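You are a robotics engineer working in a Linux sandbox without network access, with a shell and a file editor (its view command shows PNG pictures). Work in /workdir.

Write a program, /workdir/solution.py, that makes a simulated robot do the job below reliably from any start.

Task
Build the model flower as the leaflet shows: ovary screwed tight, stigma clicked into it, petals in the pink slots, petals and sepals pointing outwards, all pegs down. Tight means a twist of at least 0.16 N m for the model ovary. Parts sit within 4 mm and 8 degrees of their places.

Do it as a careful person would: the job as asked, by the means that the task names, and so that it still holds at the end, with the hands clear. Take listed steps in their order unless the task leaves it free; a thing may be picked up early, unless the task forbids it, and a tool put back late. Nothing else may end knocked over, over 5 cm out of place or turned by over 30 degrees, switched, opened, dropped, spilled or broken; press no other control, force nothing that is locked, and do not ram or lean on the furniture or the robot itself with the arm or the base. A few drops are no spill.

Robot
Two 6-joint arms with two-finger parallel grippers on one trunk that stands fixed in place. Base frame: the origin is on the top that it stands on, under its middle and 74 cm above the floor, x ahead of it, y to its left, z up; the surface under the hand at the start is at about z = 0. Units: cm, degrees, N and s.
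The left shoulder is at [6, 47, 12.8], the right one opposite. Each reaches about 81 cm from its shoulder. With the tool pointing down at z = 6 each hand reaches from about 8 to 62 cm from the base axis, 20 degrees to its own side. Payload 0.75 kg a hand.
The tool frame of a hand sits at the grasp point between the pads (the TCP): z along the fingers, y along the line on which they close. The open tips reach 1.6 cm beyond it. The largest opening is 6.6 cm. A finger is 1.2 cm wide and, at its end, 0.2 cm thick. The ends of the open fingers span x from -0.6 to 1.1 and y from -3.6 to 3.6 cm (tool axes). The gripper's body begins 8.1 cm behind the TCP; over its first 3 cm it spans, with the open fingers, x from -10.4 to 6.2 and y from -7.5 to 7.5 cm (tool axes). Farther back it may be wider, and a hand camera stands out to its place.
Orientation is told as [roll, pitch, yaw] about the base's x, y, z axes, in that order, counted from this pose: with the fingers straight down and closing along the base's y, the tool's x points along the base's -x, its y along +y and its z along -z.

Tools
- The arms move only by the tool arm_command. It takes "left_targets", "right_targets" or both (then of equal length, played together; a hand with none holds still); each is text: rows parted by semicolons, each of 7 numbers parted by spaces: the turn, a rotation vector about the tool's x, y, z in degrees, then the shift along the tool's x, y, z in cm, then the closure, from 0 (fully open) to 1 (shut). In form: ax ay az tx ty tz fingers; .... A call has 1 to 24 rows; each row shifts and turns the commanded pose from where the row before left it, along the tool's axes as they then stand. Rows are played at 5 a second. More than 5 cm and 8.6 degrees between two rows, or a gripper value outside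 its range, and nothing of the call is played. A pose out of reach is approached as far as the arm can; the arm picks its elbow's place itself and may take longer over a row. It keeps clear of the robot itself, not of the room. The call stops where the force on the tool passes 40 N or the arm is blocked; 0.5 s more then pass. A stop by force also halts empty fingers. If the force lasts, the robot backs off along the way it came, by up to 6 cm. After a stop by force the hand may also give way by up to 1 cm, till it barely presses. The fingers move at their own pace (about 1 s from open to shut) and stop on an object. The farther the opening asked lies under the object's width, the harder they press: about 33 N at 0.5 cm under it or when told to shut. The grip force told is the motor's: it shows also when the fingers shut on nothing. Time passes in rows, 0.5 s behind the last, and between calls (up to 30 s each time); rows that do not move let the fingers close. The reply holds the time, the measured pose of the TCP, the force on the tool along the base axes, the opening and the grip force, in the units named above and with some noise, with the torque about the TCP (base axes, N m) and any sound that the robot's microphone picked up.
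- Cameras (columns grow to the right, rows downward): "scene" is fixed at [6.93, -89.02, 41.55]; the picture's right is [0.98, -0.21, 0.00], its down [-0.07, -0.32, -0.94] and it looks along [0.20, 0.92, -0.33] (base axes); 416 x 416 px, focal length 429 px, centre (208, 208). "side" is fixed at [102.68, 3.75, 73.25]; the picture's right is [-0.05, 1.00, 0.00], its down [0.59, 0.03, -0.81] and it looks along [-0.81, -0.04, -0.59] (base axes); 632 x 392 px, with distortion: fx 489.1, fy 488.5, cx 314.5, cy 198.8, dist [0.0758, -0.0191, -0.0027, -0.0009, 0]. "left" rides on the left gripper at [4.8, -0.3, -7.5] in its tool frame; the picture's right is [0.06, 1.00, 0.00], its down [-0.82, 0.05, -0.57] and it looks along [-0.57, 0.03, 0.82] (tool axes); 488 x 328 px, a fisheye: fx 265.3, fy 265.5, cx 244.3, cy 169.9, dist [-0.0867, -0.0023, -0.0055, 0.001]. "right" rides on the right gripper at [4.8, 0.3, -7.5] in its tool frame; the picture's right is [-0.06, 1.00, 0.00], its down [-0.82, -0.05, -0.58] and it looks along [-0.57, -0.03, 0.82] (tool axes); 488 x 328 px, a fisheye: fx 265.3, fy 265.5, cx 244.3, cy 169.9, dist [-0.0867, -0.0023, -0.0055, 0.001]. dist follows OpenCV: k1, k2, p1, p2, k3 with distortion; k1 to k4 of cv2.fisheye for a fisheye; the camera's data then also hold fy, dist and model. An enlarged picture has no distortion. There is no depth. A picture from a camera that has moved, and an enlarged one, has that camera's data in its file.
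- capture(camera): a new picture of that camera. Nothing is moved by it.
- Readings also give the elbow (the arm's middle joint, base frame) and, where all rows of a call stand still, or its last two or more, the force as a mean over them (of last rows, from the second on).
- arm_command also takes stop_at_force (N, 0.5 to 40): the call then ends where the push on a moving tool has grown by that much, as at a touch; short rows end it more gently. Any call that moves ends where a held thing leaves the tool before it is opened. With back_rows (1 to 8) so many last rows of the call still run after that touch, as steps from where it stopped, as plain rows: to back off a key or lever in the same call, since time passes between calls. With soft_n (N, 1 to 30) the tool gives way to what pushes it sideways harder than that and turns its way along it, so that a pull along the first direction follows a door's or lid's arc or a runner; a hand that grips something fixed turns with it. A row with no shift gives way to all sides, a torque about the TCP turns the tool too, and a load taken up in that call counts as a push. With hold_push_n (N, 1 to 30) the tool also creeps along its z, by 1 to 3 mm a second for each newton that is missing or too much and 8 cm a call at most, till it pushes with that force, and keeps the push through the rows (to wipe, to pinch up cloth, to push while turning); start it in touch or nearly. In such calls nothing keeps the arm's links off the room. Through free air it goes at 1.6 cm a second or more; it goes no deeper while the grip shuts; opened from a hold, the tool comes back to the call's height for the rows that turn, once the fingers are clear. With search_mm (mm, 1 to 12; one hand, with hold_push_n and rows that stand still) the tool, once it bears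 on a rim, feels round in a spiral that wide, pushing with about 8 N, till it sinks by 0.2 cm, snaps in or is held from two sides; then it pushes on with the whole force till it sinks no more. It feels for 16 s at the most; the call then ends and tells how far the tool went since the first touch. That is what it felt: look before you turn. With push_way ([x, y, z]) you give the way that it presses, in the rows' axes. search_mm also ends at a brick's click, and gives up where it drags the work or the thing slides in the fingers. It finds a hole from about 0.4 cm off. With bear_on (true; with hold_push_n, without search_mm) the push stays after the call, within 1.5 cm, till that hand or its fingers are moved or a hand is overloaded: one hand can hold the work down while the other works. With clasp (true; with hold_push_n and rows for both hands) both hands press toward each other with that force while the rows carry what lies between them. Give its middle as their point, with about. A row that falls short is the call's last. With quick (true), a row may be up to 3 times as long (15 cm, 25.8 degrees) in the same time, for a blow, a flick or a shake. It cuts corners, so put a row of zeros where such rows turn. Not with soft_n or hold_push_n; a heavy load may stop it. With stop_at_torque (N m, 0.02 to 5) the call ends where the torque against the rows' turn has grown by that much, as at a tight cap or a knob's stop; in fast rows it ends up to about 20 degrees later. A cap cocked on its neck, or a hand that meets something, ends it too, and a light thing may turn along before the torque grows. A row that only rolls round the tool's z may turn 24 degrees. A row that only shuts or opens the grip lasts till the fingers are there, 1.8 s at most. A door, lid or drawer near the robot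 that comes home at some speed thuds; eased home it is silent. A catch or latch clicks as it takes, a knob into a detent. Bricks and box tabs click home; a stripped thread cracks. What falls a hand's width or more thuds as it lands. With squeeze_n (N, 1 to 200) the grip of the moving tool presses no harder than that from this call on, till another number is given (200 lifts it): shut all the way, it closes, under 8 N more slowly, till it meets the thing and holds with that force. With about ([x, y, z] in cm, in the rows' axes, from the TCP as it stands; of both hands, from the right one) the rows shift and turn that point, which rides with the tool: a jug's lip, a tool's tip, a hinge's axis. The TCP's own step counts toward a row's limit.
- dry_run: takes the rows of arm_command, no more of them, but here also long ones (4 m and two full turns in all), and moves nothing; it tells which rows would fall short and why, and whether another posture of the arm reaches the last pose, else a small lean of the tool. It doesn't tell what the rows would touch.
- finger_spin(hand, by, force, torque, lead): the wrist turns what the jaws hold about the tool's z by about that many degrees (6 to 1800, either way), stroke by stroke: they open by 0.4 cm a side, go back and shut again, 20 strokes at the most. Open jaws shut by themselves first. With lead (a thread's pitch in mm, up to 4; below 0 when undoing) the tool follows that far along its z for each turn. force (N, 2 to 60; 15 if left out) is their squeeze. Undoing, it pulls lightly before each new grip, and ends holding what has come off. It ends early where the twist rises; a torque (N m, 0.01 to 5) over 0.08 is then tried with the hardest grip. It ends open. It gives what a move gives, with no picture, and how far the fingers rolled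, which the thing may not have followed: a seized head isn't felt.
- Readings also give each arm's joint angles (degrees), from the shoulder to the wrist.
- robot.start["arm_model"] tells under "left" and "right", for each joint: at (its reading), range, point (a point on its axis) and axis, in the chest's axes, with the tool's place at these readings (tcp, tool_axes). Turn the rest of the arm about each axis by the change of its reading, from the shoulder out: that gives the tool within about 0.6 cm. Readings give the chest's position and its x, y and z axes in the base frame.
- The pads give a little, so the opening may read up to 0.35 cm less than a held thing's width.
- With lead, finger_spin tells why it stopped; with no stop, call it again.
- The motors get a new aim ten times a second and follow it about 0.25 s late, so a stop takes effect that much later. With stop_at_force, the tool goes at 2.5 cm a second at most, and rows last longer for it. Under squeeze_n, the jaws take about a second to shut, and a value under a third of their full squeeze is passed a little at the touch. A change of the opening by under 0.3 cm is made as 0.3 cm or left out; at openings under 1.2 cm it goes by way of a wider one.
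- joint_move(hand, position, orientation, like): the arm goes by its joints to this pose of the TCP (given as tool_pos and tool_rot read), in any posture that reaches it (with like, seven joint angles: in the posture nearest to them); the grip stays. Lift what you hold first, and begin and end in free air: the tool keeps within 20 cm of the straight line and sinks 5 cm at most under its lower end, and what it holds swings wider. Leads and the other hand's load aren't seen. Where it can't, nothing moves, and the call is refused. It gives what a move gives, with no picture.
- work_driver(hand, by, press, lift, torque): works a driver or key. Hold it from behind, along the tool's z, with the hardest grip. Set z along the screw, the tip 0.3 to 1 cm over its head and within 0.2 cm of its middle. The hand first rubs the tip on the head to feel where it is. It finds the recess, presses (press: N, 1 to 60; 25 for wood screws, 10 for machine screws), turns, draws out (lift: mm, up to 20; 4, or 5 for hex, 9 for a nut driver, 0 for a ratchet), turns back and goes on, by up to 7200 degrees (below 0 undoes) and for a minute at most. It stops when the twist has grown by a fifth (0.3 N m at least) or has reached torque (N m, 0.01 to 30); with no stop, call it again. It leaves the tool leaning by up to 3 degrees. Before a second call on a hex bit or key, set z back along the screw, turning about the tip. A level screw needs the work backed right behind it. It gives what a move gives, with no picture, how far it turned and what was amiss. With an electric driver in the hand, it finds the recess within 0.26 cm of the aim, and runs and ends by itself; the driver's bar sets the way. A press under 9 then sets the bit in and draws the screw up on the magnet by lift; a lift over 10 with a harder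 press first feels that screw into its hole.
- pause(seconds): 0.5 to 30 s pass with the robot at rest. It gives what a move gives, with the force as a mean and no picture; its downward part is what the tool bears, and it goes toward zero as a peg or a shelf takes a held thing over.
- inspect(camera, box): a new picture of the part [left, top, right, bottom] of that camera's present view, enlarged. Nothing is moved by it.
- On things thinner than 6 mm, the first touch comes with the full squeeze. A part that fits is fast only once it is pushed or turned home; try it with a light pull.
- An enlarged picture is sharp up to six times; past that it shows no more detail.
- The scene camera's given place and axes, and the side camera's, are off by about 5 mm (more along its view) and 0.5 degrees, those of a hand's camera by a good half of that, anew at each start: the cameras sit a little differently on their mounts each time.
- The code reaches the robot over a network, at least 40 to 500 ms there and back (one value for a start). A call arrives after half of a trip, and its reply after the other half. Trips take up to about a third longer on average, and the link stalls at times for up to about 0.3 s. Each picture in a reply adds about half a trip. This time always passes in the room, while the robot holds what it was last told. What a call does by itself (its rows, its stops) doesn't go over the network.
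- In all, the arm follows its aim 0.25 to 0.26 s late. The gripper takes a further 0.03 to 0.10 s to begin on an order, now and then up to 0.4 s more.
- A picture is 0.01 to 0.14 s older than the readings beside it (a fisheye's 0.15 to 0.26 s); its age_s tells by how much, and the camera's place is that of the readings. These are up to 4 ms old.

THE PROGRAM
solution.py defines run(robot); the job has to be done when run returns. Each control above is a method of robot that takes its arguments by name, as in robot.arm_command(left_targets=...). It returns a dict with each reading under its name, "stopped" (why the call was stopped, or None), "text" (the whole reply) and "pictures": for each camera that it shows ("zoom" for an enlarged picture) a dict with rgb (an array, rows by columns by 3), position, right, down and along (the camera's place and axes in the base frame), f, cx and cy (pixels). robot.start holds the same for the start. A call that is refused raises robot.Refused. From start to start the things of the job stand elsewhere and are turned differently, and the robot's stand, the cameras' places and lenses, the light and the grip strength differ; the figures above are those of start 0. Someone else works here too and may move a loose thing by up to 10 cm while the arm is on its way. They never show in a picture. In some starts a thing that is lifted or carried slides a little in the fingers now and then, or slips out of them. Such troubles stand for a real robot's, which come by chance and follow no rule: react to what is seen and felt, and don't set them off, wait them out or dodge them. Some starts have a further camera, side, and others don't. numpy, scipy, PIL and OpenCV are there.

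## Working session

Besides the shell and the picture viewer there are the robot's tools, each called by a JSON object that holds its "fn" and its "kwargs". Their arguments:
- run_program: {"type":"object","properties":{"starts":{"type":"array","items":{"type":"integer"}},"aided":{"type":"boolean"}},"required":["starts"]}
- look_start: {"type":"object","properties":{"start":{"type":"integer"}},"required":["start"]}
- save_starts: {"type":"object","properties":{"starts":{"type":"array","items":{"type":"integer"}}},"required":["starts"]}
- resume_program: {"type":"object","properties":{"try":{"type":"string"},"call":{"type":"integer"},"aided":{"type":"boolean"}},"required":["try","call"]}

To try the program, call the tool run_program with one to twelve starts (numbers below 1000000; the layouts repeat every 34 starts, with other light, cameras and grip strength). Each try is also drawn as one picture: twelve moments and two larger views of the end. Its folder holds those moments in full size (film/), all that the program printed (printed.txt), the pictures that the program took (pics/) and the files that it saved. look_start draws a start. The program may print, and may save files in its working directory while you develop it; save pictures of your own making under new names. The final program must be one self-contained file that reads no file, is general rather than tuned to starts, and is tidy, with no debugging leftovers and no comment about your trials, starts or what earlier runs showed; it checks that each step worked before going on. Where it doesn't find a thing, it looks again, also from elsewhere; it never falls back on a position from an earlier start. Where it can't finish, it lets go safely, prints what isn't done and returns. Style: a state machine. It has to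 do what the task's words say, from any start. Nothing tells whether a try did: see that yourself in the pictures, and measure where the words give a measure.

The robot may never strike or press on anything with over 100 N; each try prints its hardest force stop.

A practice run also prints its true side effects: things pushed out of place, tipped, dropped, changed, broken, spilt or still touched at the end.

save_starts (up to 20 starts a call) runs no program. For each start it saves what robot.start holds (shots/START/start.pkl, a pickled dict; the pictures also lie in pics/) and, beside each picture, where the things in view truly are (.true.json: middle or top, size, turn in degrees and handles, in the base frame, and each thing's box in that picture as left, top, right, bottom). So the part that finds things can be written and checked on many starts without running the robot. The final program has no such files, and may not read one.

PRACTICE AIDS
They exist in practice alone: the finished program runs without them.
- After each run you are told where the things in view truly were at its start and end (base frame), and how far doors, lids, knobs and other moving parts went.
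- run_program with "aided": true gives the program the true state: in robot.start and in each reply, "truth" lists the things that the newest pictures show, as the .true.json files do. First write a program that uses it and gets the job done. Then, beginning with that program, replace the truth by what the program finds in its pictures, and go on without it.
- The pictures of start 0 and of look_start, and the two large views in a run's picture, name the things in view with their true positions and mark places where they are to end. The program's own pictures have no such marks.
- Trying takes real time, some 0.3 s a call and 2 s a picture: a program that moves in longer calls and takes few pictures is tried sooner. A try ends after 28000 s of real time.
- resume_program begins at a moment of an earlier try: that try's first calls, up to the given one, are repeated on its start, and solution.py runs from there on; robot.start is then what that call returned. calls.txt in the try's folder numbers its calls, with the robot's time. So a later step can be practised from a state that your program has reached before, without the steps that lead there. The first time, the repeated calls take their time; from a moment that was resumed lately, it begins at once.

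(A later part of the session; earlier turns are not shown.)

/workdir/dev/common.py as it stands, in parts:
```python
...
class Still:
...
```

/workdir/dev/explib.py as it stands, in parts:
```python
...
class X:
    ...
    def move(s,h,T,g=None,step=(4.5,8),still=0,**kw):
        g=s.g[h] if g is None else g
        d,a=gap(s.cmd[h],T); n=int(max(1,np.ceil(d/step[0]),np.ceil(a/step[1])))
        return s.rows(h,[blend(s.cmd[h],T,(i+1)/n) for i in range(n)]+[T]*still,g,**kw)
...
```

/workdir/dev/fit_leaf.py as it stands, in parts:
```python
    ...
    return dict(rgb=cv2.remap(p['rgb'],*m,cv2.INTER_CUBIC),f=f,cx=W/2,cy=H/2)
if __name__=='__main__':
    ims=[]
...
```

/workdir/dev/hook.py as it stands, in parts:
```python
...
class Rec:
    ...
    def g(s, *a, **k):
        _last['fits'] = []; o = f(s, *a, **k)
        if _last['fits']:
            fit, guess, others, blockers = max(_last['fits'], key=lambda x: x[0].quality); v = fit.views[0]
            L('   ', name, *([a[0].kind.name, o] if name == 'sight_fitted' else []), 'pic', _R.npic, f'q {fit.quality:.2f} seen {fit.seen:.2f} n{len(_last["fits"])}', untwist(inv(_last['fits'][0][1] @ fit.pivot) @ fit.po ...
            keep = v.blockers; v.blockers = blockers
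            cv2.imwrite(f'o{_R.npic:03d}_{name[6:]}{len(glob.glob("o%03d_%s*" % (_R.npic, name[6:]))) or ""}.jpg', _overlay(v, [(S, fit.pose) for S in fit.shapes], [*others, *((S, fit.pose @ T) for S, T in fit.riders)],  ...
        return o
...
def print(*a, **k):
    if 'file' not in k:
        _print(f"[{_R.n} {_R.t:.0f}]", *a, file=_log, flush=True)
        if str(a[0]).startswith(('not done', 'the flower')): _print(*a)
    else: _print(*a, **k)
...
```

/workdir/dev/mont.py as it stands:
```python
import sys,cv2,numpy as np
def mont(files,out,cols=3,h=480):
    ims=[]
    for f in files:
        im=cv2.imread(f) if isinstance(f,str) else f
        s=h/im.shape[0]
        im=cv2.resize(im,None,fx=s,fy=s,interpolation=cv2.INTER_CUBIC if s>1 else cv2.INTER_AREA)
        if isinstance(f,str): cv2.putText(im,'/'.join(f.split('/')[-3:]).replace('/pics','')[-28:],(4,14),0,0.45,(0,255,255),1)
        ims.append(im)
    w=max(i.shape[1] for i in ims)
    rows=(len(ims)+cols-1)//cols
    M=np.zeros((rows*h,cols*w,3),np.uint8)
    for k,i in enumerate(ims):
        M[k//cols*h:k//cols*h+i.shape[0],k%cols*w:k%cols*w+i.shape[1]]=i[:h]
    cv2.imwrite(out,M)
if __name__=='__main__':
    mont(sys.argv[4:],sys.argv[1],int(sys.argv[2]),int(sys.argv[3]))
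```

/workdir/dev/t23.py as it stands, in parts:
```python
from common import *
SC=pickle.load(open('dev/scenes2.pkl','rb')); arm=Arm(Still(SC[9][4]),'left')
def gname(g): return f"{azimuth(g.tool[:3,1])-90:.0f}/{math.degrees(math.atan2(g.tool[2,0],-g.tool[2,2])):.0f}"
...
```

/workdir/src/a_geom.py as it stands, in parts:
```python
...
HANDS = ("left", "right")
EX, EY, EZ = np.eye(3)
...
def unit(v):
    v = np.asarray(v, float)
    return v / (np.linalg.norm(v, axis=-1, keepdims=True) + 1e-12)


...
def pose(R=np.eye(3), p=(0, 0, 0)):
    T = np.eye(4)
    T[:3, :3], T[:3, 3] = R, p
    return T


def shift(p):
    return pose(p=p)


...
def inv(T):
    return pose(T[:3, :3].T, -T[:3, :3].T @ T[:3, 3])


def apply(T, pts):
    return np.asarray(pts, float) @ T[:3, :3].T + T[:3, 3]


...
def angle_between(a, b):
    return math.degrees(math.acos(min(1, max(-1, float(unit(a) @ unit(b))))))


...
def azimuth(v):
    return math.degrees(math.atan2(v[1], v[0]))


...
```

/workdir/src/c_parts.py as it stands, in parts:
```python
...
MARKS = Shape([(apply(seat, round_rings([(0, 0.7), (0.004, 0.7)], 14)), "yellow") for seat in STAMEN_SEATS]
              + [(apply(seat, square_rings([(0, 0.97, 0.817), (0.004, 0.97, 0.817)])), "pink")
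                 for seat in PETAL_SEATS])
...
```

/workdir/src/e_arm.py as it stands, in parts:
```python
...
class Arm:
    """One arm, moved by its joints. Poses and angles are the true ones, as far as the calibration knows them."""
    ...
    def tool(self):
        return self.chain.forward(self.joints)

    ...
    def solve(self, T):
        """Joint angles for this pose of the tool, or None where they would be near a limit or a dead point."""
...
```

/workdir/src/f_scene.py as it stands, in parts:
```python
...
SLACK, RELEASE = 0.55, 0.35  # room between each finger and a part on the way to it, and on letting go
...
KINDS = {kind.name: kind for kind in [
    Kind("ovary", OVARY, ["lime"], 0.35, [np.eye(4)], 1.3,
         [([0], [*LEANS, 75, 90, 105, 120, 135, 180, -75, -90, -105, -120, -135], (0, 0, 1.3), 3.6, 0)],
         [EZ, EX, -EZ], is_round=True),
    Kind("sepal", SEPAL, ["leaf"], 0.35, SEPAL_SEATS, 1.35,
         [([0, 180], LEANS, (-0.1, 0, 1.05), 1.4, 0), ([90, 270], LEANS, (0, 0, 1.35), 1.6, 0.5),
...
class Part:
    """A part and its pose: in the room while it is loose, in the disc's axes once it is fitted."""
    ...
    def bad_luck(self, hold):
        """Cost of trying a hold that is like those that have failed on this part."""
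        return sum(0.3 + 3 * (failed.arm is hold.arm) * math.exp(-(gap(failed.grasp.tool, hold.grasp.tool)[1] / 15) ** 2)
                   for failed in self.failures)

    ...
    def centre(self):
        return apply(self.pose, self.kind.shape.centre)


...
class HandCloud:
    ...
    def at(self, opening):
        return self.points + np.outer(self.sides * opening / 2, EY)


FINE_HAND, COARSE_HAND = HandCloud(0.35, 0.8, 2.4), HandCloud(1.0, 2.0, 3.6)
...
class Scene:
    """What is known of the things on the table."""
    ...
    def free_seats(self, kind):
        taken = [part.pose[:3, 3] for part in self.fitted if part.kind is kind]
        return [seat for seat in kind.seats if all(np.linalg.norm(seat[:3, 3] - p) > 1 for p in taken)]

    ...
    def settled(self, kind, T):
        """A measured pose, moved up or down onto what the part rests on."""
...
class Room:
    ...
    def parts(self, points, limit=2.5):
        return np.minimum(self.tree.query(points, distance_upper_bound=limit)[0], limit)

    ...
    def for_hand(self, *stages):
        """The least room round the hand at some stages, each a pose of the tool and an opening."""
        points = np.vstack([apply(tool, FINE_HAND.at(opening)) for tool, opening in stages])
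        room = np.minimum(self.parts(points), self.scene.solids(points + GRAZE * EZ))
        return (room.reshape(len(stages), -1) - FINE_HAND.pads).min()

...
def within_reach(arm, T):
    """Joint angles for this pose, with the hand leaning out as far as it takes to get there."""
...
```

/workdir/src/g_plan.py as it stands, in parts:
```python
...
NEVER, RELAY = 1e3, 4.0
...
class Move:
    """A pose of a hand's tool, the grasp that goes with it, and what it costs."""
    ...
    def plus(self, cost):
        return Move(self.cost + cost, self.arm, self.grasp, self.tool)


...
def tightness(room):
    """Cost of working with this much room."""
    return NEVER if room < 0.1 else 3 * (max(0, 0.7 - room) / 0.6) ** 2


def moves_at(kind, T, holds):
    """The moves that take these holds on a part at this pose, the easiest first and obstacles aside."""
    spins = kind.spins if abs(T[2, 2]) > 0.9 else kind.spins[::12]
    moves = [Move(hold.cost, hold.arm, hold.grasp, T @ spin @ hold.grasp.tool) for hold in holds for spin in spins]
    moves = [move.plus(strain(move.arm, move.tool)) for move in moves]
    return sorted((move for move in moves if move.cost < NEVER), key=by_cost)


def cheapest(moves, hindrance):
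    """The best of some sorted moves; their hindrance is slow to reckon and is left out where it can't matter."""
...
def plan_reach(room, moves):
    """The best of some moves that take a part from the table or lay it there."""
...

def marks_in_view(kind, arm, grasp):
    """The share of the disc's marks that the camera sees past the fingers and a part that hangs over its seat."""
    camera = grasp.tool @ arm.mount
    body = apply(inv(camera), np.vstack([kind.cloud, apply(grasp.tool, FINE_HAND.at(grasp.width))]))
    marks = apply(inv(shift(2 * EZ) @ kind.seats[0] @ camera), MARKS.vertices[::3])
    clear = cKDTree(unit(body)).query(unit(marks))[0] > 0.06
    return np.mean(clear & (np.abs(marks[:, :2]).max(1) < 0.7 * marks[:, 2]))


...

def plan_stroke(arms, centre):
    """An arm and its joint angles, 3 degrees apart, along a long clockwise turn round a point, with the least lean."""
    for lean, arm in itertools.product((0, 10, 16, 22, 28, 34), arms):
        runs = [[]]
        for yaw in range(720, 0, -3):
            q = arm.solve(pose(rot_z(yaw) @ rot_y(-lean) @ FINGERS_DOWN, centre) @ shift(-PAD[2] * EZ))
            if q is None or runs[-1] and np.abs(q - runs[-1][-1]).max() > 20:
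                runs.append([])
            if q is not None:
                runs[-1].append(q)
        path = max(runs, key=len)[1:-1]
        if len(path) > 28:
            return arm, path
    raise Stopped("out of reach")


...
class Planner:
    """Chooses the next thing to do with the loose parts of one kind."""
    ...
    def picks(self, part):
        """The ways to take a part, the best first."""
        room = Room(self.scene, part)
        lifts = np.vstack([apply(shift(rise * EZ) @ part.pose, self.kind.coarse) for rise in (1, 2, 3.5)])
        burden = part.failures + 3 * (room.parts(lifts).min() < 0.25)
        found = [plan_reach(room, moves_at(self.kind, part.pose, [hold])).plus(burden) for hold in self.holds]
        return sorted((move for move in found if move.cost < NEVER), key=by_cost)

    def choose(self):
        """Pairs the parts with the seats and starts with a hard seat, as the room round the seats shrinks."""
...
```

```bash
cd /workdir && python3 - <<'E'
p='src/g_plan.py'; s=open(p).read()
a=s.index("def marks_in_view"); b=s.index("def plan_stroke")
s=s[:a]+'''def blindness(kind, move, stand):
    """Cost of aiming with little of the disc in view, past the fingers and the part that they hold."""
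    grasp, mount = move.grasp, move.arm.mount
    body = np.vstack([apply(inv(grasp.tool), kind.cloud), FINE_HAND.at(grasp.width)])
    marks = apply(inv(shift(2 * EZ) @ move.tool @ mount) @ stand, MARKS.vertices[::3])
    clear = cKDTree(unit(apply(inv(mount), body)), balanced_tree=False).query(unit(marks))[0] > 0.06
    share = np.mean(clear & (np.abs(marks[:, :2]).max(1) < 0.7 * marks[:, 2]))
    return NEVER if share < 0.04 else max(0, 0.15 / share - 0.7)


def plan_seat(room, kind, seat, arm, grasp):
    """The best move that puts a part into a seat with this hand and grasp."""
    place, camera = room.scene.stand @ seat, grasp.tool @ arm.mount
    sight = apply(inv(camera), kind.foot)
    if angle_between(grasp.tool[:3, 2], -EZ) > 62 or abs(sight[1]) > 0.62 * sight[2]:
        return Move()
    end_on = max(0, 16 - angle_between(camera[:3, 3] - kind.foot, EZ)) / 6

    def hindrance(move):
        hover = shift((kind.depth + 1.2) * EZ) @ move.tool
        if arm.solve(hover) is None or within_reach(arm, shift(7 * EZ) @ move.tool) is None:
            return NEVER
        ray = np.linspace(place[:3, 3], apply(hover, arm.mount[:3, 3]), 24)[2:]
        stages = (move.tool, grasp.width + RELEASE), (move.tool, grasp.width), (shift(1.5 * EZ) @ move.tool, grasp.width)
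        return (1.5 * (room.parts(ray).min() < 0.45) + blindness(kind, move, room.scene.stand)
                + tightness(room.for_hand(*stages)))

    return cheapest(moves_at(kind, place, [Move(end_on ** 2, arm, grasp)]), hindrance)


'''+s[b:]
s=s.replace('''        burden = part.failures + 3 * (room.parts(lifts).min() < 0.25)
        found = [plan_reach(room, moves_at(self.kind, part.pose, [hold])).plus(burden) for hold in self.holds]
''','''        burden = 3 * (room.parts(lifts).min() < 0.25)
        found = [plan_reach(room, moves_at(self.kind, part.pose, [hold.plus(burden + part.bad_luck(hold))]))
                 for hold in self.holds]
''')
open(p,'w').write(s)
E
cat > dev/t19.py <<'E'
from common import *
from multiprocessing import Pool
SC=pickle.load(open('dev/scenes2.pkl','rb'))
def gname(g): return f"{azimuth(g.tool[:3,1])-90:.0f}/{-math.degrees(math.atan2(np.cross(g.tool[:3,1],EZ)@g.tool[:3,2],-g.tool[2,2])):.0f}"
def make(k):
    P,L,boards,loose,st=SC[k]
    arms=[Arm(Still(st),h) for h in HANDS]; sc=Scene(arms); sc.stand,sc.leaflet,sc.boards=P,L,boards
    sc.loose=[Part(KINDS[n],sc.settled(KINDS[n],T)) for n,T in loose]; return sc
def dry(k):
    sc=make(k); t0=time.time(); out=f"{k} {[round(np.linalg.norm((sc.stand[:3,3]-a.chain.shoulder)[:2])) for a in sc.arms]}"
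    for K in KINDS.values():
        line=[]
        if only and K.name not in only:
            for p,seat in zip([p for p in sc.loose if p.kind is K],K.seats): sc.loose.remove(p); sc.fitted.append(Part(K,seat))
            continue
        for it in range(14):
            if not any(p.kind is K for p in sc.loose): break
            pl=Planner(sc,K).choose()
            if pl is None:
                line.append('NONE'+str([(p.centre.round(0),p.pose[2,:3].round(1)) for p in sc.loose if p.kind is K]).replace('array',''))
                for p,seat in zip([p for p in sc.loose if p.kind is K],sc.free_seats(K)): sc.loose.remove(p); sc.fitted.append(Part(K,seat))
                break
            if pl.cost>lim or pl.spot is not None: line.append(f"{pl.pick.arm.hand[0]}{gname(pl.pick.grasp)}:{pl.cost:.1f}{'' if pl.spot is None else 'R'}")
            if pl.spot is None: sc.loose.remove(pl.part); sc.fitted.append(Part(K,pl.seat))
            else: pl.part.pose=pl.spot
        if line: out+=' | '+K.name[:3]+' '+' '.join(line)
    return out+f' ({time.time()-t0:.0f}s)'
only=[a for a in sys.argv[1:] if a in KINDS]; lim=0 if len(only)==1 else 2.5
if __name__=='__main__':
    for o in Pool(2).imap(dry,[int(a) for a in sys.argv[1:] if a.isdigit()] or sorted(SC)): print(o,flush=True)
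E
export OMP_NUM_THREADS=1 OPENBLAS_NUM_THREADS=1; time python3 dev/t19.py
```

```text
0 [62, 54] | ova l0/90:6.9R | sep r-90/-140:14.6R l90/40:6.3 | pet l0/-40:4.0 l0/-10:4.5R l-180/10:4.8R | sti NONE[(([ 14., -33.,   1.]), ([1., 0., 0.]))] (6s)
1 [55, 56] | ova NONE[(([46., 19.,  2.]), ([ 0.9,  0. , -0.4]))] | sep r-180/20:4.1 r0/40:2.6 (5s)
2 [51, 53] | sep r-90/-50:3.3 | sti NONE[(([ 10., -34.,   1.]), ([ 1., -0.,  0.]))] (6s)
3 [48, 59] | ova l0/90:6.9R | sep r90/50:4.9 | sta r0/50:3.0 r0/-60:11.5R l0/50:3.9 (6s)
4 [56, 52] | ova l0/90:6.9R (6s)
5 [53, 52] | ova l0/-90:6.9R (7s)
6 [54, 50] | sep r90/120:12.9R r90/50:4.8 NONE[(([ 24., -17.,   1.]), ([ 0.2, -1. ,  0.1]))] (7s)
7 [54, 49] | ova l0/90:6.9R | pet NONE[(([30., 16.,  3.]), ([-0.1, -0. ,  1. ]))] (7s)
8 [57, 53] | pet l-180/10:4.5R (6s)
9 [58, 54] | ova l0/90:7.0R | pet l0/-30:5.0R | sti r0/105:7.6R (6s)
10 [52, 52] | pet l0/-40:4.2 (7s)
11 [51, 54] | ova l0/-135:8.1R (7s)
12 [52, 51] (6s)
13 [50, 54] | ova NONE[(([36., 11.,  2.]), ([ 0.9,  0. , -0.4]))] (7s)
14 [55, 55] (6s)
15 [55, 49] | ova NONE[(([51., 20.,  3.]), ([ 1. , -0. , -0.1]))] | sep r-90/-140:15.0R r90/50:6.5 | sti r0/-90:7.4R (9s)
16 [46, 58] | ova l0/-60:4.7 | sti r0/50:2.9 | sta r0/50:5.1 r0/40:4.2 (6s)
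17 [54, 54] | ova l0/50:2.6 (7s)
18 [56, 53] | ova l0/75:7.0R | pet l0/-40:4.1 (7s)
19 [54, 55] | ova l0/-60:3.5 | sep l0/-0:2.5 | sti r0/-90:7.3R (10s)
20 [56, 55] | pet l0/-30:2.5 (8s)
21 [51, 50] (9s)
22 [48, 56] | ova l0/-90:6.9R (7s)
23 [59, 53] | ova l0/-90:6.9R | pet l0/-10:4.6R (8s)
24 [50, 53] | ova l0/-90:6.9R | pet l0/-30:3.3 l0/-60:6.8R | sti r0/90:7.3R (9s)
25 [50, 59] | sta r0/50:2.6 r0/50:11.5R l0/50:3.9 (7s)
26 [49, 53] | ova l0/90:9.5R | sep r-180/20:4.1 r90/-120:14.1R l-90/50:5.3 (9s)
27 [57, 55] | pet l0/-20:4.5R (9s)
28 [52, 54] | ova l0/-90:6.9R | sep r-90/160:18.8R r90/-140:13.8R r-90/50:5.4 (8s)
29 [56, 51] | ova l0/-90:6.9R | sep r90/-140:13.5R r-90/50:5.4 r-90/-140:14.8R r90/50:6.4 r0/-160:18.5R r90/140:21.4R r-90/-160:19.1R r-90/-180:18.8R r-90/-180:18.8R r-90/-180:18.8R r-90/-180:18.8R r-90/-180:18.8R (16s)
30 [53, 53] (8s)
31 [56, 52] | ova NONE[(([34.,  7.,  2.]), ([ 1.,  0., -0.]))] | sti NONE[(([ 19., -38.,   1.]), ([1., 0., 0.]))] (8s)
32 [62, 49] | sep r-180/20:3.8 | pet l0/-40:4.0 l0/-10:4.4R l0/10:5.9R (10s)
33 [50, 61] | ova l0/-90:6.9R | sti r0/105:7.6R | sta r0/50:3.7 r0/50:2.5 r0/50:11.4R l0/50:3.9 (8s)
real	2m11.448s
user	4m17.033s
sys	0m0.349s
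```

```bash
cd /workdir && wc -l src/*.py && cat src/h_job.py
```

```text
  149 src/a_geom.py
   93 src/b_shapes.py
   52 src/c_parts.py
  362 src/d_vision.py
  247 src/e_arm.py
  259 src/f_scene.py
  230 src/g_plan.py
  581 src/h_job.py
 1973 total


# ---------------------------------------------------------------- the job

# Views of the flower: how far the hand leans out, swings aside and is spun.
DISC_VIEWS = [(0, 0, 0), (10, 22, -70), (35, -10, -135), (20, -22, -30), (5, -20, 70), (30, 20, 135)]
# Views of one side of the table: the tool's x, y and z, and its heading.
TABLE_VIEWS = [(14, 22, 26, 0), (14, 22, 26, 40), (34, 40, 26, 80), (29, 46, 22, 120), (39, 10, 26, 180)]
# Where a foot is aimed after it has missed its seat so many times, along the hand's x and y.
NUDGES = [(0, 0), (0.1, 0), (-0.12, 0), (0, 0.12), (0, -0.12), (0.22, 0)]
HOVER = 0.6  # how high a foot hangs over its seat while it is aimed
TIGHT = 0.16  # N m


def viewpoint(arm, target, lean, swing, spin, distance=25):
    """Joint angles from which the hand's camera looks at a point, or None."""
    sight = apply(arm.mount, distance * unit([0, -0.3, 1]))
    for more in range(0, 40, 8):
        R = (rot_z(azimuth(target - arm.chain.shoulder)) @ rot([swing * arm.side, 0, 0]) @ rot_y(-lean - more)
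             @ rot_z(spin * arm.side) @ FINGERS_DOWN)
        q = arm.solve(pose(R, target - R @ sight))
        if q is not None:
            return q
    return None


class Job:
    """A state machine: each state is a method that returns the next one, or None at the end."""

    def __init__(self, robot):
        self.robot = robot
        self.arms = [Arm(robot, hand) for hand in HANDS]
        self.scene = Scene(self.arms)
        self.arm, self.parked = self.arms[1], set()
        self.plan, self.held, self.misses = None, None, 0
        self.calibrated = self.tight = self.clicked = self.inspected = False
        self.drags = [0.09]
        self.visits, self.abandoned = collections.Counter(), set()

    def run(self):
        state = self.calibrate
        while state is not None:
            state = self.step(state)

    def step(self, state):
        self.visits[state.__name__] += 1
        try:
            return state()
        except (Stopped, self.robot.Refused) as trouble:
            print("interrupted:", trouble)
            return self.recover if self.visits["recover"] < 30 else self.finish

    # Getting about

    def travel(self, goal, arm=None):
        arm = arm or self.arm
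        if goal is None:
            raise Stopped("out of reach")
        arm.regain_aim()
        load = np.zeros((0, 3)) if self.held is None else apply(self.held, self.plan.part.kind.coarse)
        self.parked.discard(arm)
        arm.follow(Room(self.scene).route(arm, goal, load), 9.0 if self.held is None else 7.0)

    def park(self, arm):
        if arm not in self.parked:
            self.travel(arm.chain.inverse(pose(FINGERS_DOWN, [24, arm.side * 44, 27])), arm)
            self.parked.add(arm)

    def arms_in_turn(self):
        return sorted(self.arms, key=lambda arm: arm is not self.arm)

    def use(self, arm):
        """Makes this the working arm; the other one gets out of its way."""
        self.park(self.arms[1 - self.arms.index(arm)])
        self.arm = arm

    def holding(self):
        return -0.6 < self.arm.opening - self.plan.pick.grasp.width < 0.35

    def let_go(self, width, back=STANDOFF):
        """Opens the fingers round something of this width and draws the hand back."""
        arm = self.arm
        arm.grip(max(arm.opening, width) + 2 * RELEASE)
        self.held = None
        path = [arm.chain.inverse(arm.tool @ shift([0, 0, -1.5])), within_reach(arm, arm.tool @ back)]
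        arm.follow([q for q in path if q is not None] or [arm.joints], 3.0)

    # Looking

    def held_shape(self):
        """The held part's shape; a soft part is as much thinner as the fingers' opening tells."""
        shape, share = self.plan.part.kind.shape, (self.arm.opening + 0.08) / self.plan.pick.grasp.width
        return shape.squashed(self.held[1, :3], share) if 0.5 < share < 0.93 else shape

    def with_load(self, view):
        view.blockers = fingers_at(self.arm.tool, self.arm.opening)
        if self.held is not None:
            view.blockers.append((self.held_shape(), self.arm.tool @ self.held))
        return view

    def search_stand(self, view):
        """Fit of the disc wherever a view shows it, or None."""
        scene = self.scene
        yaws = range(0, 72, 6) if scene.stand is None else azimuth(scene.stand[:3, 0]) + np.arange(-36, 36, 6)
        looks = Looks([MARKS, DISC], ["green", "yellow", "pink"], [EZ], yaws, 0.5, True, scene.flower())
        space = grid(np.arange(10, 54, 1.0), np.arange(-22, 23, 1.0), [DISC_LEVEL])
        return next(Search(looks, [view], []).finds(space, looks.usual, 4), None)

    def find_stand(self):
        """Looks for the stand from several places above the table."""
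        for x, y, spin in ((30, 0, 0), (30, -10, 60), (30, 10, -60), (38, 0, -120), (22, 0, 0)):
            q = viewpoint(self.arm, np.array([x, y, self.scene.top()]), 5, 0, spin, 28 + 8 * (self.held is not None))
            if q is not None:
                self.travel(q)
                fit = self.search_stand(self.with_load(self.arm.look()))
                if fit:
                    self.scene.stand = fit.pose
                    return True
        return False

    def sight_stand(self, view, reach):
        """Corrects the stand's pose by a view of it; tells whether it was there."""
        scene = self.scene
        fit = Fit([MARKS, DISC], scene.stand, [view], reach, (reach, reach, 0.2, 0.5, 0.5, 3 * reach),
                  riders=scene.flower())
        if fit.quality > 0.6:
            scene.stand = fit.pose
        return fit.quality > 0.6

    def view_flower(self, pad=2.5):
        points = apply(self.scene.stand, DISC.vertices)
        if self.held is not None:
            points = np.vstack([points, apply(self.arm.tool @ self.held, self.plan.part.kind.coarse)])
        return self.with_load(self.arm.zoom(points, pad))

    def watch_flower(self):
        """A view of the flower: from here, or else from where the stand is found."""
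        for _ in range(3):
            view = self.view_flower()
            if self.sight_stand(view, 0.7):
                return view
            self.find_stand()
        raise Stopped("the stand is not to be seen")

    def sight_part(self, part):
        """The pose of a loose part from a close view, or None if it is not about where it was."""
        kind, others = part.kind, self.scene.things(part)
        view = self.arm.zoom(apply(part.pose, kind.coarse), 1.5)
        fit = Fit([kind.shape], part.pose, [view], 0.7, (0.4, 0.4, 0.4, 6, 6, 6), others)
        if fit.quality < 0.8:
            other = Search(kind.looks, [view], others).fit_at(apply(part.pose, kind.looks.anchor), kind.looks.usual)
            fit = other if other.quality > fit.quality + 0.1 else fit
        return fit.pose if fit.quality > 0.55 else None

    def sight_held(self, view, reach):
        """Corrects the held part's pose in the hand by a view of it. Where the fit is poor, it may have slid."""
        tool, shape, held, best = self.arm.tool, self.held_shape(), self.held, None
        flower = [(fitted, self.scene.stand @ T) for fitted, T in self.scene.flower()]
        view.blockers = fingers_at(tool, self.arm.opening)
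        for x, z, angle in itertools.product((0, 0.6, -0.6), (0, 0.6), (0, 14, -14, 32, -32)):
            guess = shift(PAD) @ twist([x, 0, z, 0, angle, 0]) @ shift(-PAD) @ held
            fit = Fit([shape], tool @ guess, [view], reach, np.array([0.5, 0.15, 0.5, 3, 10, 3]) * reach, flower,
                      pivot=inv(guess) @ shift(PAD))
            if best is None or fit.quality > best.quality + 0.12:
                best = fit
            if best.quality > 0.75:
                break
            reach = 0.5
        if best.quality > 0.5:
            self.held = inv(tool) @ best.pose
        self.with_load(view)

    def sight_fitted(self, part, views):
        """Whether the views show a fitted part in its seat; None if they hardly show that place."""
        place = self.scene.stand @ part.pose
        fit = Fit([part.kind.shape], place, views, 0.5, (0.3, 0.3, 0.5, 6, 6, 6), self.scene.things(part), play=0.03)
        return None if fit.seen < 0.15 else fit.quality > 0.55 and part.kind.sits(fit.pose, place)

    def take_stock(self, views, side):
        """Brings the scene up to date with the views of one side of the table."""
        scene = self.scene
        if scene.leaflet is None:
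            scene.leaflet = find_leaflet(views)
        space = grid(np.arange(10, 52, 1.0), side * np.arange(12, 52, 1.0), [BOARD_LEVEL])
        others = [(shape, T) for shape, T in scene.things() if shape is not BOARD]
        for fit in itertools.islice(Search(BOARD_LOOKS, views, others).finds(space, BOARD_LOOKS.usual), 1):
            scene.boards = [board for board in scene.boards if side * board[1, 3] < 0]
            scene.boards.append(pose(rot_z(azimuth(fit.pose[:3, 0])), [*fit.pose[:2, 3], BOARD_LEVEL]))
        for part in [part for part in scene.loose if side * part.centre[1] > 0]:
            fit = Fit([part.kind.shape], part.pose, views, 0.5, others=scene.things(part), play=0.25)
            if fit.seen > 0.25 and fit.quality < 0.45:
                scene.loose.remove(part)
        for kind in KINDS.values():
            levels = [0.8, 1.8, 2.8, 3.8] + ([kind.looks.anchor[2] + BOARD_LEVEL] if kind.is_round else [])
            self.search_for(kind, views, grid(np.arange(-8, 56, 0.6), side * np.arange(-9, 64, 0.6), levels))

    def search_for(self, kind, views, space):
        scene = self.scene
        if scene.missing(kind):
            finds = Search(kind.looks, views, scene.things()).finds(space, kind.looks.usual)
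            for fit in itertools.islice(finds, scene.missing(kind)):
                scene.adopt(kind, fit.pose)

    # States: getting to know the scene

    def calibrate(self):
        """Finds the stand and learns from views of it where the hands and their cameras truly are."""
        scene, sightings, misfit = self.scene, [], 0
        scene.stand = None
        for arm in self.arms:
            arm.offsets, arm.mount = np.zeros(6), MOUNTS[arm.hand]
        for arm in self.arms[::-1]:
            self.use(arm)
            if scene.stand is None and not self.find_stand():
                break
            for way in DISC_VIEWS:
                q = viewpoint(arm, scene.stand[:3, 3], *way)
                if q is not None:
                    self.travel(q)
                    view = self.view_flower()
                    fit = self.search_stand(view)
                    if fit:
                        fit = Fit([MARKS, DISC], fit.pose, [view], 0.1, (3, 3, 3, 30, 30, 30))
                        sightings.append((arm, arm.read, inv(view.place) @ fit.pose))
                        scene.stand, misfit = calibrate(self.arms, sightings)
            if sum(sighting[0] is arm for sighting in sightings) < 4 or misfit > 2.5:
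                break
        else:
            self.calibrated = True
            return self.survey
        return self.calibrate if self.visits["calibrate"] < 5 else self.finish

    def survey(self):
        """Looks over the table for the boards, the leaflet and the parts whose places aren't known."""
        scene, rounds = self.scene, self.visits["survey"] - 1
        wanted = [kind for kind in KINDS.values() if kind not in self.abandoned]
        for arm in self.arms_in_turn():
            if any(scene.missing(kind) for kind in wanted):
                self.use(arm)
                views = []
                for x, y, z, yaw in TABLE_VIEWS:
                    yaw += (0, 25, -20, 45, 12, -35)[rounds % 6]
                    q = within_reach(arm, pose(rot_z(-arm.side * yaw) @ rot_y(15) @ FINGERS_DOWN, [x, arm.side * y, z]))
                    if q is not None:
                        self.travel(q)
                        if arm.opening < 6:
                            arm.grip(6.6)
                        views.append(arm.look())
                self.take_stock(views, arm.side)
        return self.inspect if rounds and any(scene.missing(kind) for kind in wanted) else self.choose

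    def inspect(self):
        """Looks at the flower from several sides. Parts that don't sit right count as loose again."""
        scene, views = self.scene, []
        self.use(min(self.arms, key=lambda arm: np.linalg.norm(scene.stand[:3, 3] - arm.chain.shoulder)))
        for way in DISC_VIEWS[:3] + DISC_VIEWS[4:]:
            q = viewpoint(self.arm, scene.stand[:3, 3] + 2 * EZ, *way, 28)
            if q is not None:
                self.travel(q)
                if self.arm.opening < 6:
                    self.arm.grip(6.6)
                views.append((self.watch_flower(), scene.stand))
        for view, stand in views:
            view.place = scene.stand @ inv(stand) @ view.place
        views = [view for view, _ in views]
        scene.fitted = [part for part in scene.fitted if self.sight_fitted(part, views) is not False]
        around = np.arange(-14, 14.1, 0.6)
        for kind in KINDS.values():
            self.search_for(kind, views, scene.stand[:3, 3] + grid(around, around, np.arange(0.6, 9, 1.1)))
        self.inspected = True
        return self.choose

    def choose(self):
        """Plans the next move of the first step of the leaflet that isn't done."""
        scene = self.scene
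        for kind in KINDS.values():
            if kind in self.abandoned:
                continue
            if scene.free_seats(kind):
                self.plan = Planner(scene, kind).choose() if any(part.kind is kind for part in scene.loose) else None
                if self.plan is not None and self.plan.part.moves < 8:
                    return self.fetch
                self.visits[kind] += 1
                if self.visits[kind] < 5:
                    scene.loose = [part for part in scene.loose if part.kind is not kind]
                    return self.survey
                self.abandoned.add(kind)
            elif kind.name == "ovary" and not self.tight and self.visits["screw"] < 40:
                return self.screw
            elif kind.name == "stigma" and not self.clicked and self.visits["press"] < 4:
                return self.press
        return self.finish if self.inspected or self.visits["inspect"] > 12 else self.inspect

    # States: moving a part

    def fetch(self):
        """Looks at the chosen part from close by, and takes it."""
        scene, part, pick = self.scene, self.plan.part, self.plan.pick
        arm, grasp, kind = pick.arm, pick.grasp, part.kind
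        part.moves += 1
        self.use(arm)
        arm.set_opening(grasp.wide)
        self.travel(arm.solve(pick.tool @ STANDOFF))
        seen = self.sight_part(part)
        if seen is None:
            scene.loose.remove(part)
            self.visits["vanished"] += 1
            return self.survey if self.visits["vanished"] < 12 else self.choose
        part.pose = scene.settled(kind, seen)
        moves = moves_at(kind, part.pose, [Move(0, arm, grasp)])
        moves = [move for move in moves if (np.array(gap(move.tool, pick.tool)) < (1.5, 14)).all()]
        move = plan_reach(Room(scene, part), sorted(moves, key=lambda move: gap(move.tool, pick.tool)[1])[:1])
        if move.cost >= NEVER:
            return self.choose
        tool = pick.tool = shift(seen[:3, 3] - part.pose[:3, 3]) @ move.tool
        arm.set_opening(grasp.width + 2 * SLACK)
        arm.line(tool @ shift([0, 0, -2.0]))
        arm.trim(tool @ shift([0, 0, -2.0]), PAD, (0.25, 0.5, 2.5), 2)
        arm.line(tool, 1.5)
        arm.trim(tool, PAD, (0.16, 0.16, 2.0), 3)
        error = untwist(shift(-PAD) @ inv(arm.tool) @ tool @ shift(PAD)) * [1, 0, 1, 0, 1, 0]
        arm.grip(0, squeeze_n=kind.squeeze)
        if not self.holding():
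            part.failures += 1
            self.let_go(grasp.width)
            return self.choose
        self.held = shift(PAD) @ twist(error) @ shift(-PAD) @ inv(grasp.tool)
        self.misses, self.inspected = 0, False
        scene.loose.remove(part)
        arm.line(shift(3 * EZ) @ arm.tool, 1.5)
        return self.carry

    def carry(self):
        """Makes sure of the held part and decides where it goes."""
        arm, plan, kind = self.arm, self.plan, self.plan.part.kind
        if not self.holding():
            return self.lost
        self.sight_held(arm.zoom(apply(arm.tool @ self.held, kind.coarse), 1.0), 0.5)
        return self.lay_down if plan.seat is None else self.insert

    def lost(self):
        """The part has left the hand, or hangs in it by the wrong end and is set free where it came from."""
        print("lost a", self.plan.part.kind.name)
        self.arm.grip(0)
        if self.arm.opening > 0.15:
            self.travel(within_reach(self.arm, shift(2.5 * EZ) @ self.plan.pick.tool))
            self.let_go(self.plan.pick.grasp.width)
        self.held = None
        return self.survey

    def lay_down(self):
        """Lays the held part on the table: at the planned spot, else at another, else where it came from."""
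        scene, arm, part = self.scene, self.arm, self.plan.part
        room, kind, width = Room(scene), part.kind, self.plan.pick.grasp.width
        hold = Move(0, arm, Grasp(inv(self.held), width))
        move = Move() if self.plan.spot is None else plan_reach(room, moves_at(kind, self.plan.spot, [hold]))
        if move.cost >= NEVER:
            move = Planner(scene, kind).anywhere(hold)
        tool = move.tool if move.cost < NEVER else shift(1.5 * EZ) @ self.plan.pick.tool
        self.travel(within_reach(arm, shift(3 * EZ) @ tool))
        if not self.holding():
            return self.lost
        arm.line(shift(0.3 * EZ) @ tool, 1.5)
        arm.trim(shift(-0.1 * EZ) @ tool, apply(self.held, kind.shape.centre), (0.6, 0.15, 3.0), 2)
        part.pose = scene.settled(kind, arm.tool @ self.held)
        self.let_go(width)
        scene.loose.append(part)
        return self.choose

    def seat_move(self):
        """The move that fits the held part: into the planned seat if that is about as good as any, else the best."""
        room, kind = Room(self.scene), self.plan.part.kind
        grasp = Grasp(inv(self.held), self.plan.pick.grasp.width)
        options = [(plan_seat(room, kind, seat, self.arm, grasp), seat) for seat in self.scene.free_seats(kind)]
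        move, self.plan.seat = min(options, key=lambda option: option[0].cost - 8 * (option[1] is self.plan.seat))
        return move

    def insert(self):
        """Takes the held part over the flower, and checks where that stands and how the part is held."""
        scene, arm, kind = self.scene, self.arm, self.plan.part.kind
        for _ in range(5):
            move = self.seat_move()
            if move.cost >= NEVER:
                break
            stand, held, lowest = scene.stand, self.held, apply(move.tool @ self.held, kind.coarse)[:, 2].min()
            self.travel(within_reach(arm, shift((scene.top() + 1.8 - lowest) * EZ) @ move.tool))
            if not self.holding():
                return self.lost
            self.sight_held(self.watch_flower(), 0.25)
            if gap(stand, scene.stand)[0] < 1.5 and (kind.apart(held, self.held) < (0.5, 5)).all():
                self.plan.place = scene.stand @ inv(stand) @ move.tool @ held
                return self.align
        return self.give_back

    def give_back(self):
        """The part can't be fitted as it is held, so it is laid down to be taken anew."""
        self.plan.part.failures += 1
        self.plan.seat = self.plan.spot = None
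        return self.lay_down

    def entry(self):
        """The tool's pose with the held part's foot just above its seat.

        From there the shoulder alone takes the part straight down, without jerks from other joints.
        """
        arm, kind = self.arm, self.plan.part.kind
        place = self.scene.stand @ self.plan.seat
        if kind.is_round:
            place = frame(place[:3, 2], self.plan.place[:3, 0], place[:3, 3])
        tool, (ahead, aside) = place @ inv(self.held), NUDGES[self.misses]
        nudge = ahead * np.cross(EZ, tool[:3, 1]) + aside * tool[:3, 1]
        middle = arm.chain.inverse(shift(0.7 * kind.depth * EZ + nudge) @ tool)
        if middle is None:
            raise Stopped("out of reach")
        per_cm = math.degrees(1 / np.linalg.norm((place[:3, 3] - arm.chain.shoulder)[:2])) * np.eye(6)[1]
        return arm.chain.forward(middle - per_cm * (0.3 * kind.depth + HOVER))

    def align(self):
        """Brings the part's foot right over its seat by what the hand's camera sees."""
        scene, arm, kind, before = self.scene, self.arm, self.plan.part.kind, self.held
        if not self.misses:
            arm.line(shift(0.4 * EZ) @ self.entry())
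        for _ in range(4):
            if not self.holding():
                return self.lost
            view = self.with_load(arm.zoom(np.vstack([apply(scene.stand, MARKS.vertices),
                                                      apply(arm.tool @ self.held, kind.coarse)]), 1.2))
            self.sight_held(view, 0.25)
            if not self.sight_stand(view, 0.3) and self.misses % 3 == 1 or kind.apart(before, self.held)[1] > 8:
                self.misses += 1
                arm.line(shift(3 * EZ) @ arm.tool)
                return self.give_back if self.misses == len(NUDGES) else self.insert
            goal, foot = self.entry(), apply(self.held, kind.foot)
            away = np.linalg.norm(arm.miss(arm.joints, goal, foot)[:2])
            if arm.trim(goal, foot, (0.08, 0.3, 1.8)) and away < 0.5:
                break
        return self.seat

    def seat(self):
        """Lowers the part into its seat and checks by the arm's readings that it went all the way."""
        scene, arm, part, kind = self.scene, self.arm, self.plan.part, self.plan.part.kind

        def height():
            return apply(inv(scene.stand) @ arm.tool @ self.held, kind.foot)[2] - apply(self.plan.seat, kind.foot)[2]

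        arm.heard = ""
        arm.lower(height() + 0.45)
        if 0.45 < height() < kind.depth - 0.3:
            arm.push(4)
            arm.relax()
        print(kind.name, "seated", round(height(), 2))
        if height() > 0.7:
            self.misses += 1
            arm.lower(height() - kind.depth - HOVER - 0.2)
            return self.align if self.misses < len(NUDGES) else self.give_back
        part.pose = self.plan.seat
        scene.fitted.append(part)
        if kind.name == "ovary":
            self.held, self.tight = None, False
            return self.screw
        if kind.name == "stigma":
            self.clicked = False
        self.let_go(self.plan.pick.grasp.width)
        return self.verify

    def verify(self):
        """Looks whether the part that was just let go sits right; in doubt, the whole flower is looked over."""
        return self.choose if self.sight_fitted(self.plan.part, [self.watch_flower()]) else self.inspect

    # States: making the ovary and the stigma fast

    def regrip(self, part, height, opening, squeeze, share=0.0):
        """Takes a new grip, from above, on a part in the middle of the flower.

        The grip is taken at a share of the way round the part; gives the rest of that way, or None without a grip.
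        """
        self.arm.grip(max(opening, self.arm.opening))
        if self.sight_fitted(part, [self.watch_flower()]) is False:
            return None
        arm, path = plan_stroke(self.arms_in_turn(), self.scene.stand[:3, 3] + height * EZ)
        path = path[int(share * len(path)):]
        tool = arm.chain.forward(path[0])
        self.use(arm)
        arm.set_opening(opening)
        if gap(arm.tool, tool)[0] > 1.5:
            self.travel(within_reach(arm, shift(5 * EZ) @ tool))
            arm.line(tool, 2.0)
        else:
            self.travel(path[0])
        arm.trim(tool, PAD[2] * EZ, (0.1, 0.25, 1.5), 4)
        arm.grip(0, squeeze_n=squeeze)
        return path[1:] if arm.opening > 0.5 else None

    def screw(self):
        """Turns the ovary by one stroke, in a grip so light that it slips before the stand would turn."""
        path = self.regrip(self.scene.fitted_one("ovary"), 1.55, 5.8, 12)
        if path is None or self.visits["screw"] >= 40:
            self.let_go(3.6)
            return self.inspect
        try:
            self.arm.follow(path, 9.0 if len(path) > 100 else 5.0, False, 0, stop_at_torque=0.1)
        except Stopped:
            return self.tighten
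        if self.arm.torque > np.median(self.drags) + 0.12:
            return self.tighten
        self.drags.append(self.arm.torque)
        return self.screw

    def tighten(self):
        """Turns the ovary in small steps and a firm grip until the twist, friction aside, is well over the one asked."""
        twists = []
        for q in (self.regrip(self.scene.fitted_one("ovary"), 1.55, 5.8, 22) or [])[:12]:
            self.arm.follow([q], 3.0, False, 0)
            twists.append(self.arm.torque - np.median(self.drags))
            print("twist", round(twists[-1], 2), np.round(self.drags, 2))
            if twists[-1] > 2 * TIGHT or sum(twist > 1.25 * TIGHT for twist in twists) == 4:
                self.tight = True
                self.let_go(3.6)
                return self.choose
        return self.screw

    def press(self):
        """Pushes the stigma down, with the fingertips over its collar, until it clicks or bears a light pull."""
        stigma = self.scene.fitted_one("stigma")
        self.clicked = "snap" in self.arm.heard or "click" in self.arm.heard
        if self.clicked:
            return self.choose
        if self.regrip(stigma, 6.2, 3.2, 200, 0.5) is None:
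            self.let_go(1.8)
            return self.inspect
        arm = self.arm
        for _ in range(16):
            arm.push(2)
            self.clicked = "snap" in arm.heard or "click" in arm.heard
            print("push", arm.reply[arm.hand + "_wrist_force"], (arm.tool[:3, 3] - self.scene.stand[:3, 3]).round(2), arm.opening)
            if self.clicked or arm.reply[arm.hand + "_wrist_force"][2] > 36:
                break
        arm.relax()
        if not self.clicked:
            level = arm.tool[2, 3]
            arm.lower(-0.7)
            self.clicked = arm.tool[2, 3] < level + 0.3
            arm.lower(0.7)
        self.let_go(2.0, shift([0, 0, -6.5]))
        return self.choose

    # States: trouble and the end

    def recover(self):
        """Gets the hand free after an interrupted move."""
        arm = self.arm
        if self.held is None:
            arm.grip(arm.opening + 1.2)
        arm.regain_aim()
        q = within_reach(arm, shift(4 * EZ) @ arm.tool)
        if q is not None:
            arm.follow([q], 2.0, free=False)
        if not self.calibrated:
            return self.calibrate
        if self.held is None:
            return self.choose
        self.misses += 1
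        return self.carry if self.misses < len(NUDGES) else self.give_back

    def finish(self):
        """Lets go of whatever is still held, moves the hands clear and tells what isn't done."""
        chores = [self.lay_down] if self.held is not None else []
        for chore in chores + [lambda arm=arm: self.park(arm) for arm in self.arms_in_turn()]:
            try:
                chore()
            except (Stopped, self.robot.Refused) as trouble:
                print("interrupted:", trouble)
        undone = [f"{len(self.scene.free_seats(kind))} {kind.name} not fitted"
                  for kind in KINDS.values() if self.scene.free_seats(kind)]
        undone += ["ovary not tight"] * (not self.tight) + ["stigma not clicked in"] * (not self.clicked)
        print("not done: " + ", ".join(undone) if undone else "the flower is built")
        return None


def run(robot):
    Job(robot).run()
```

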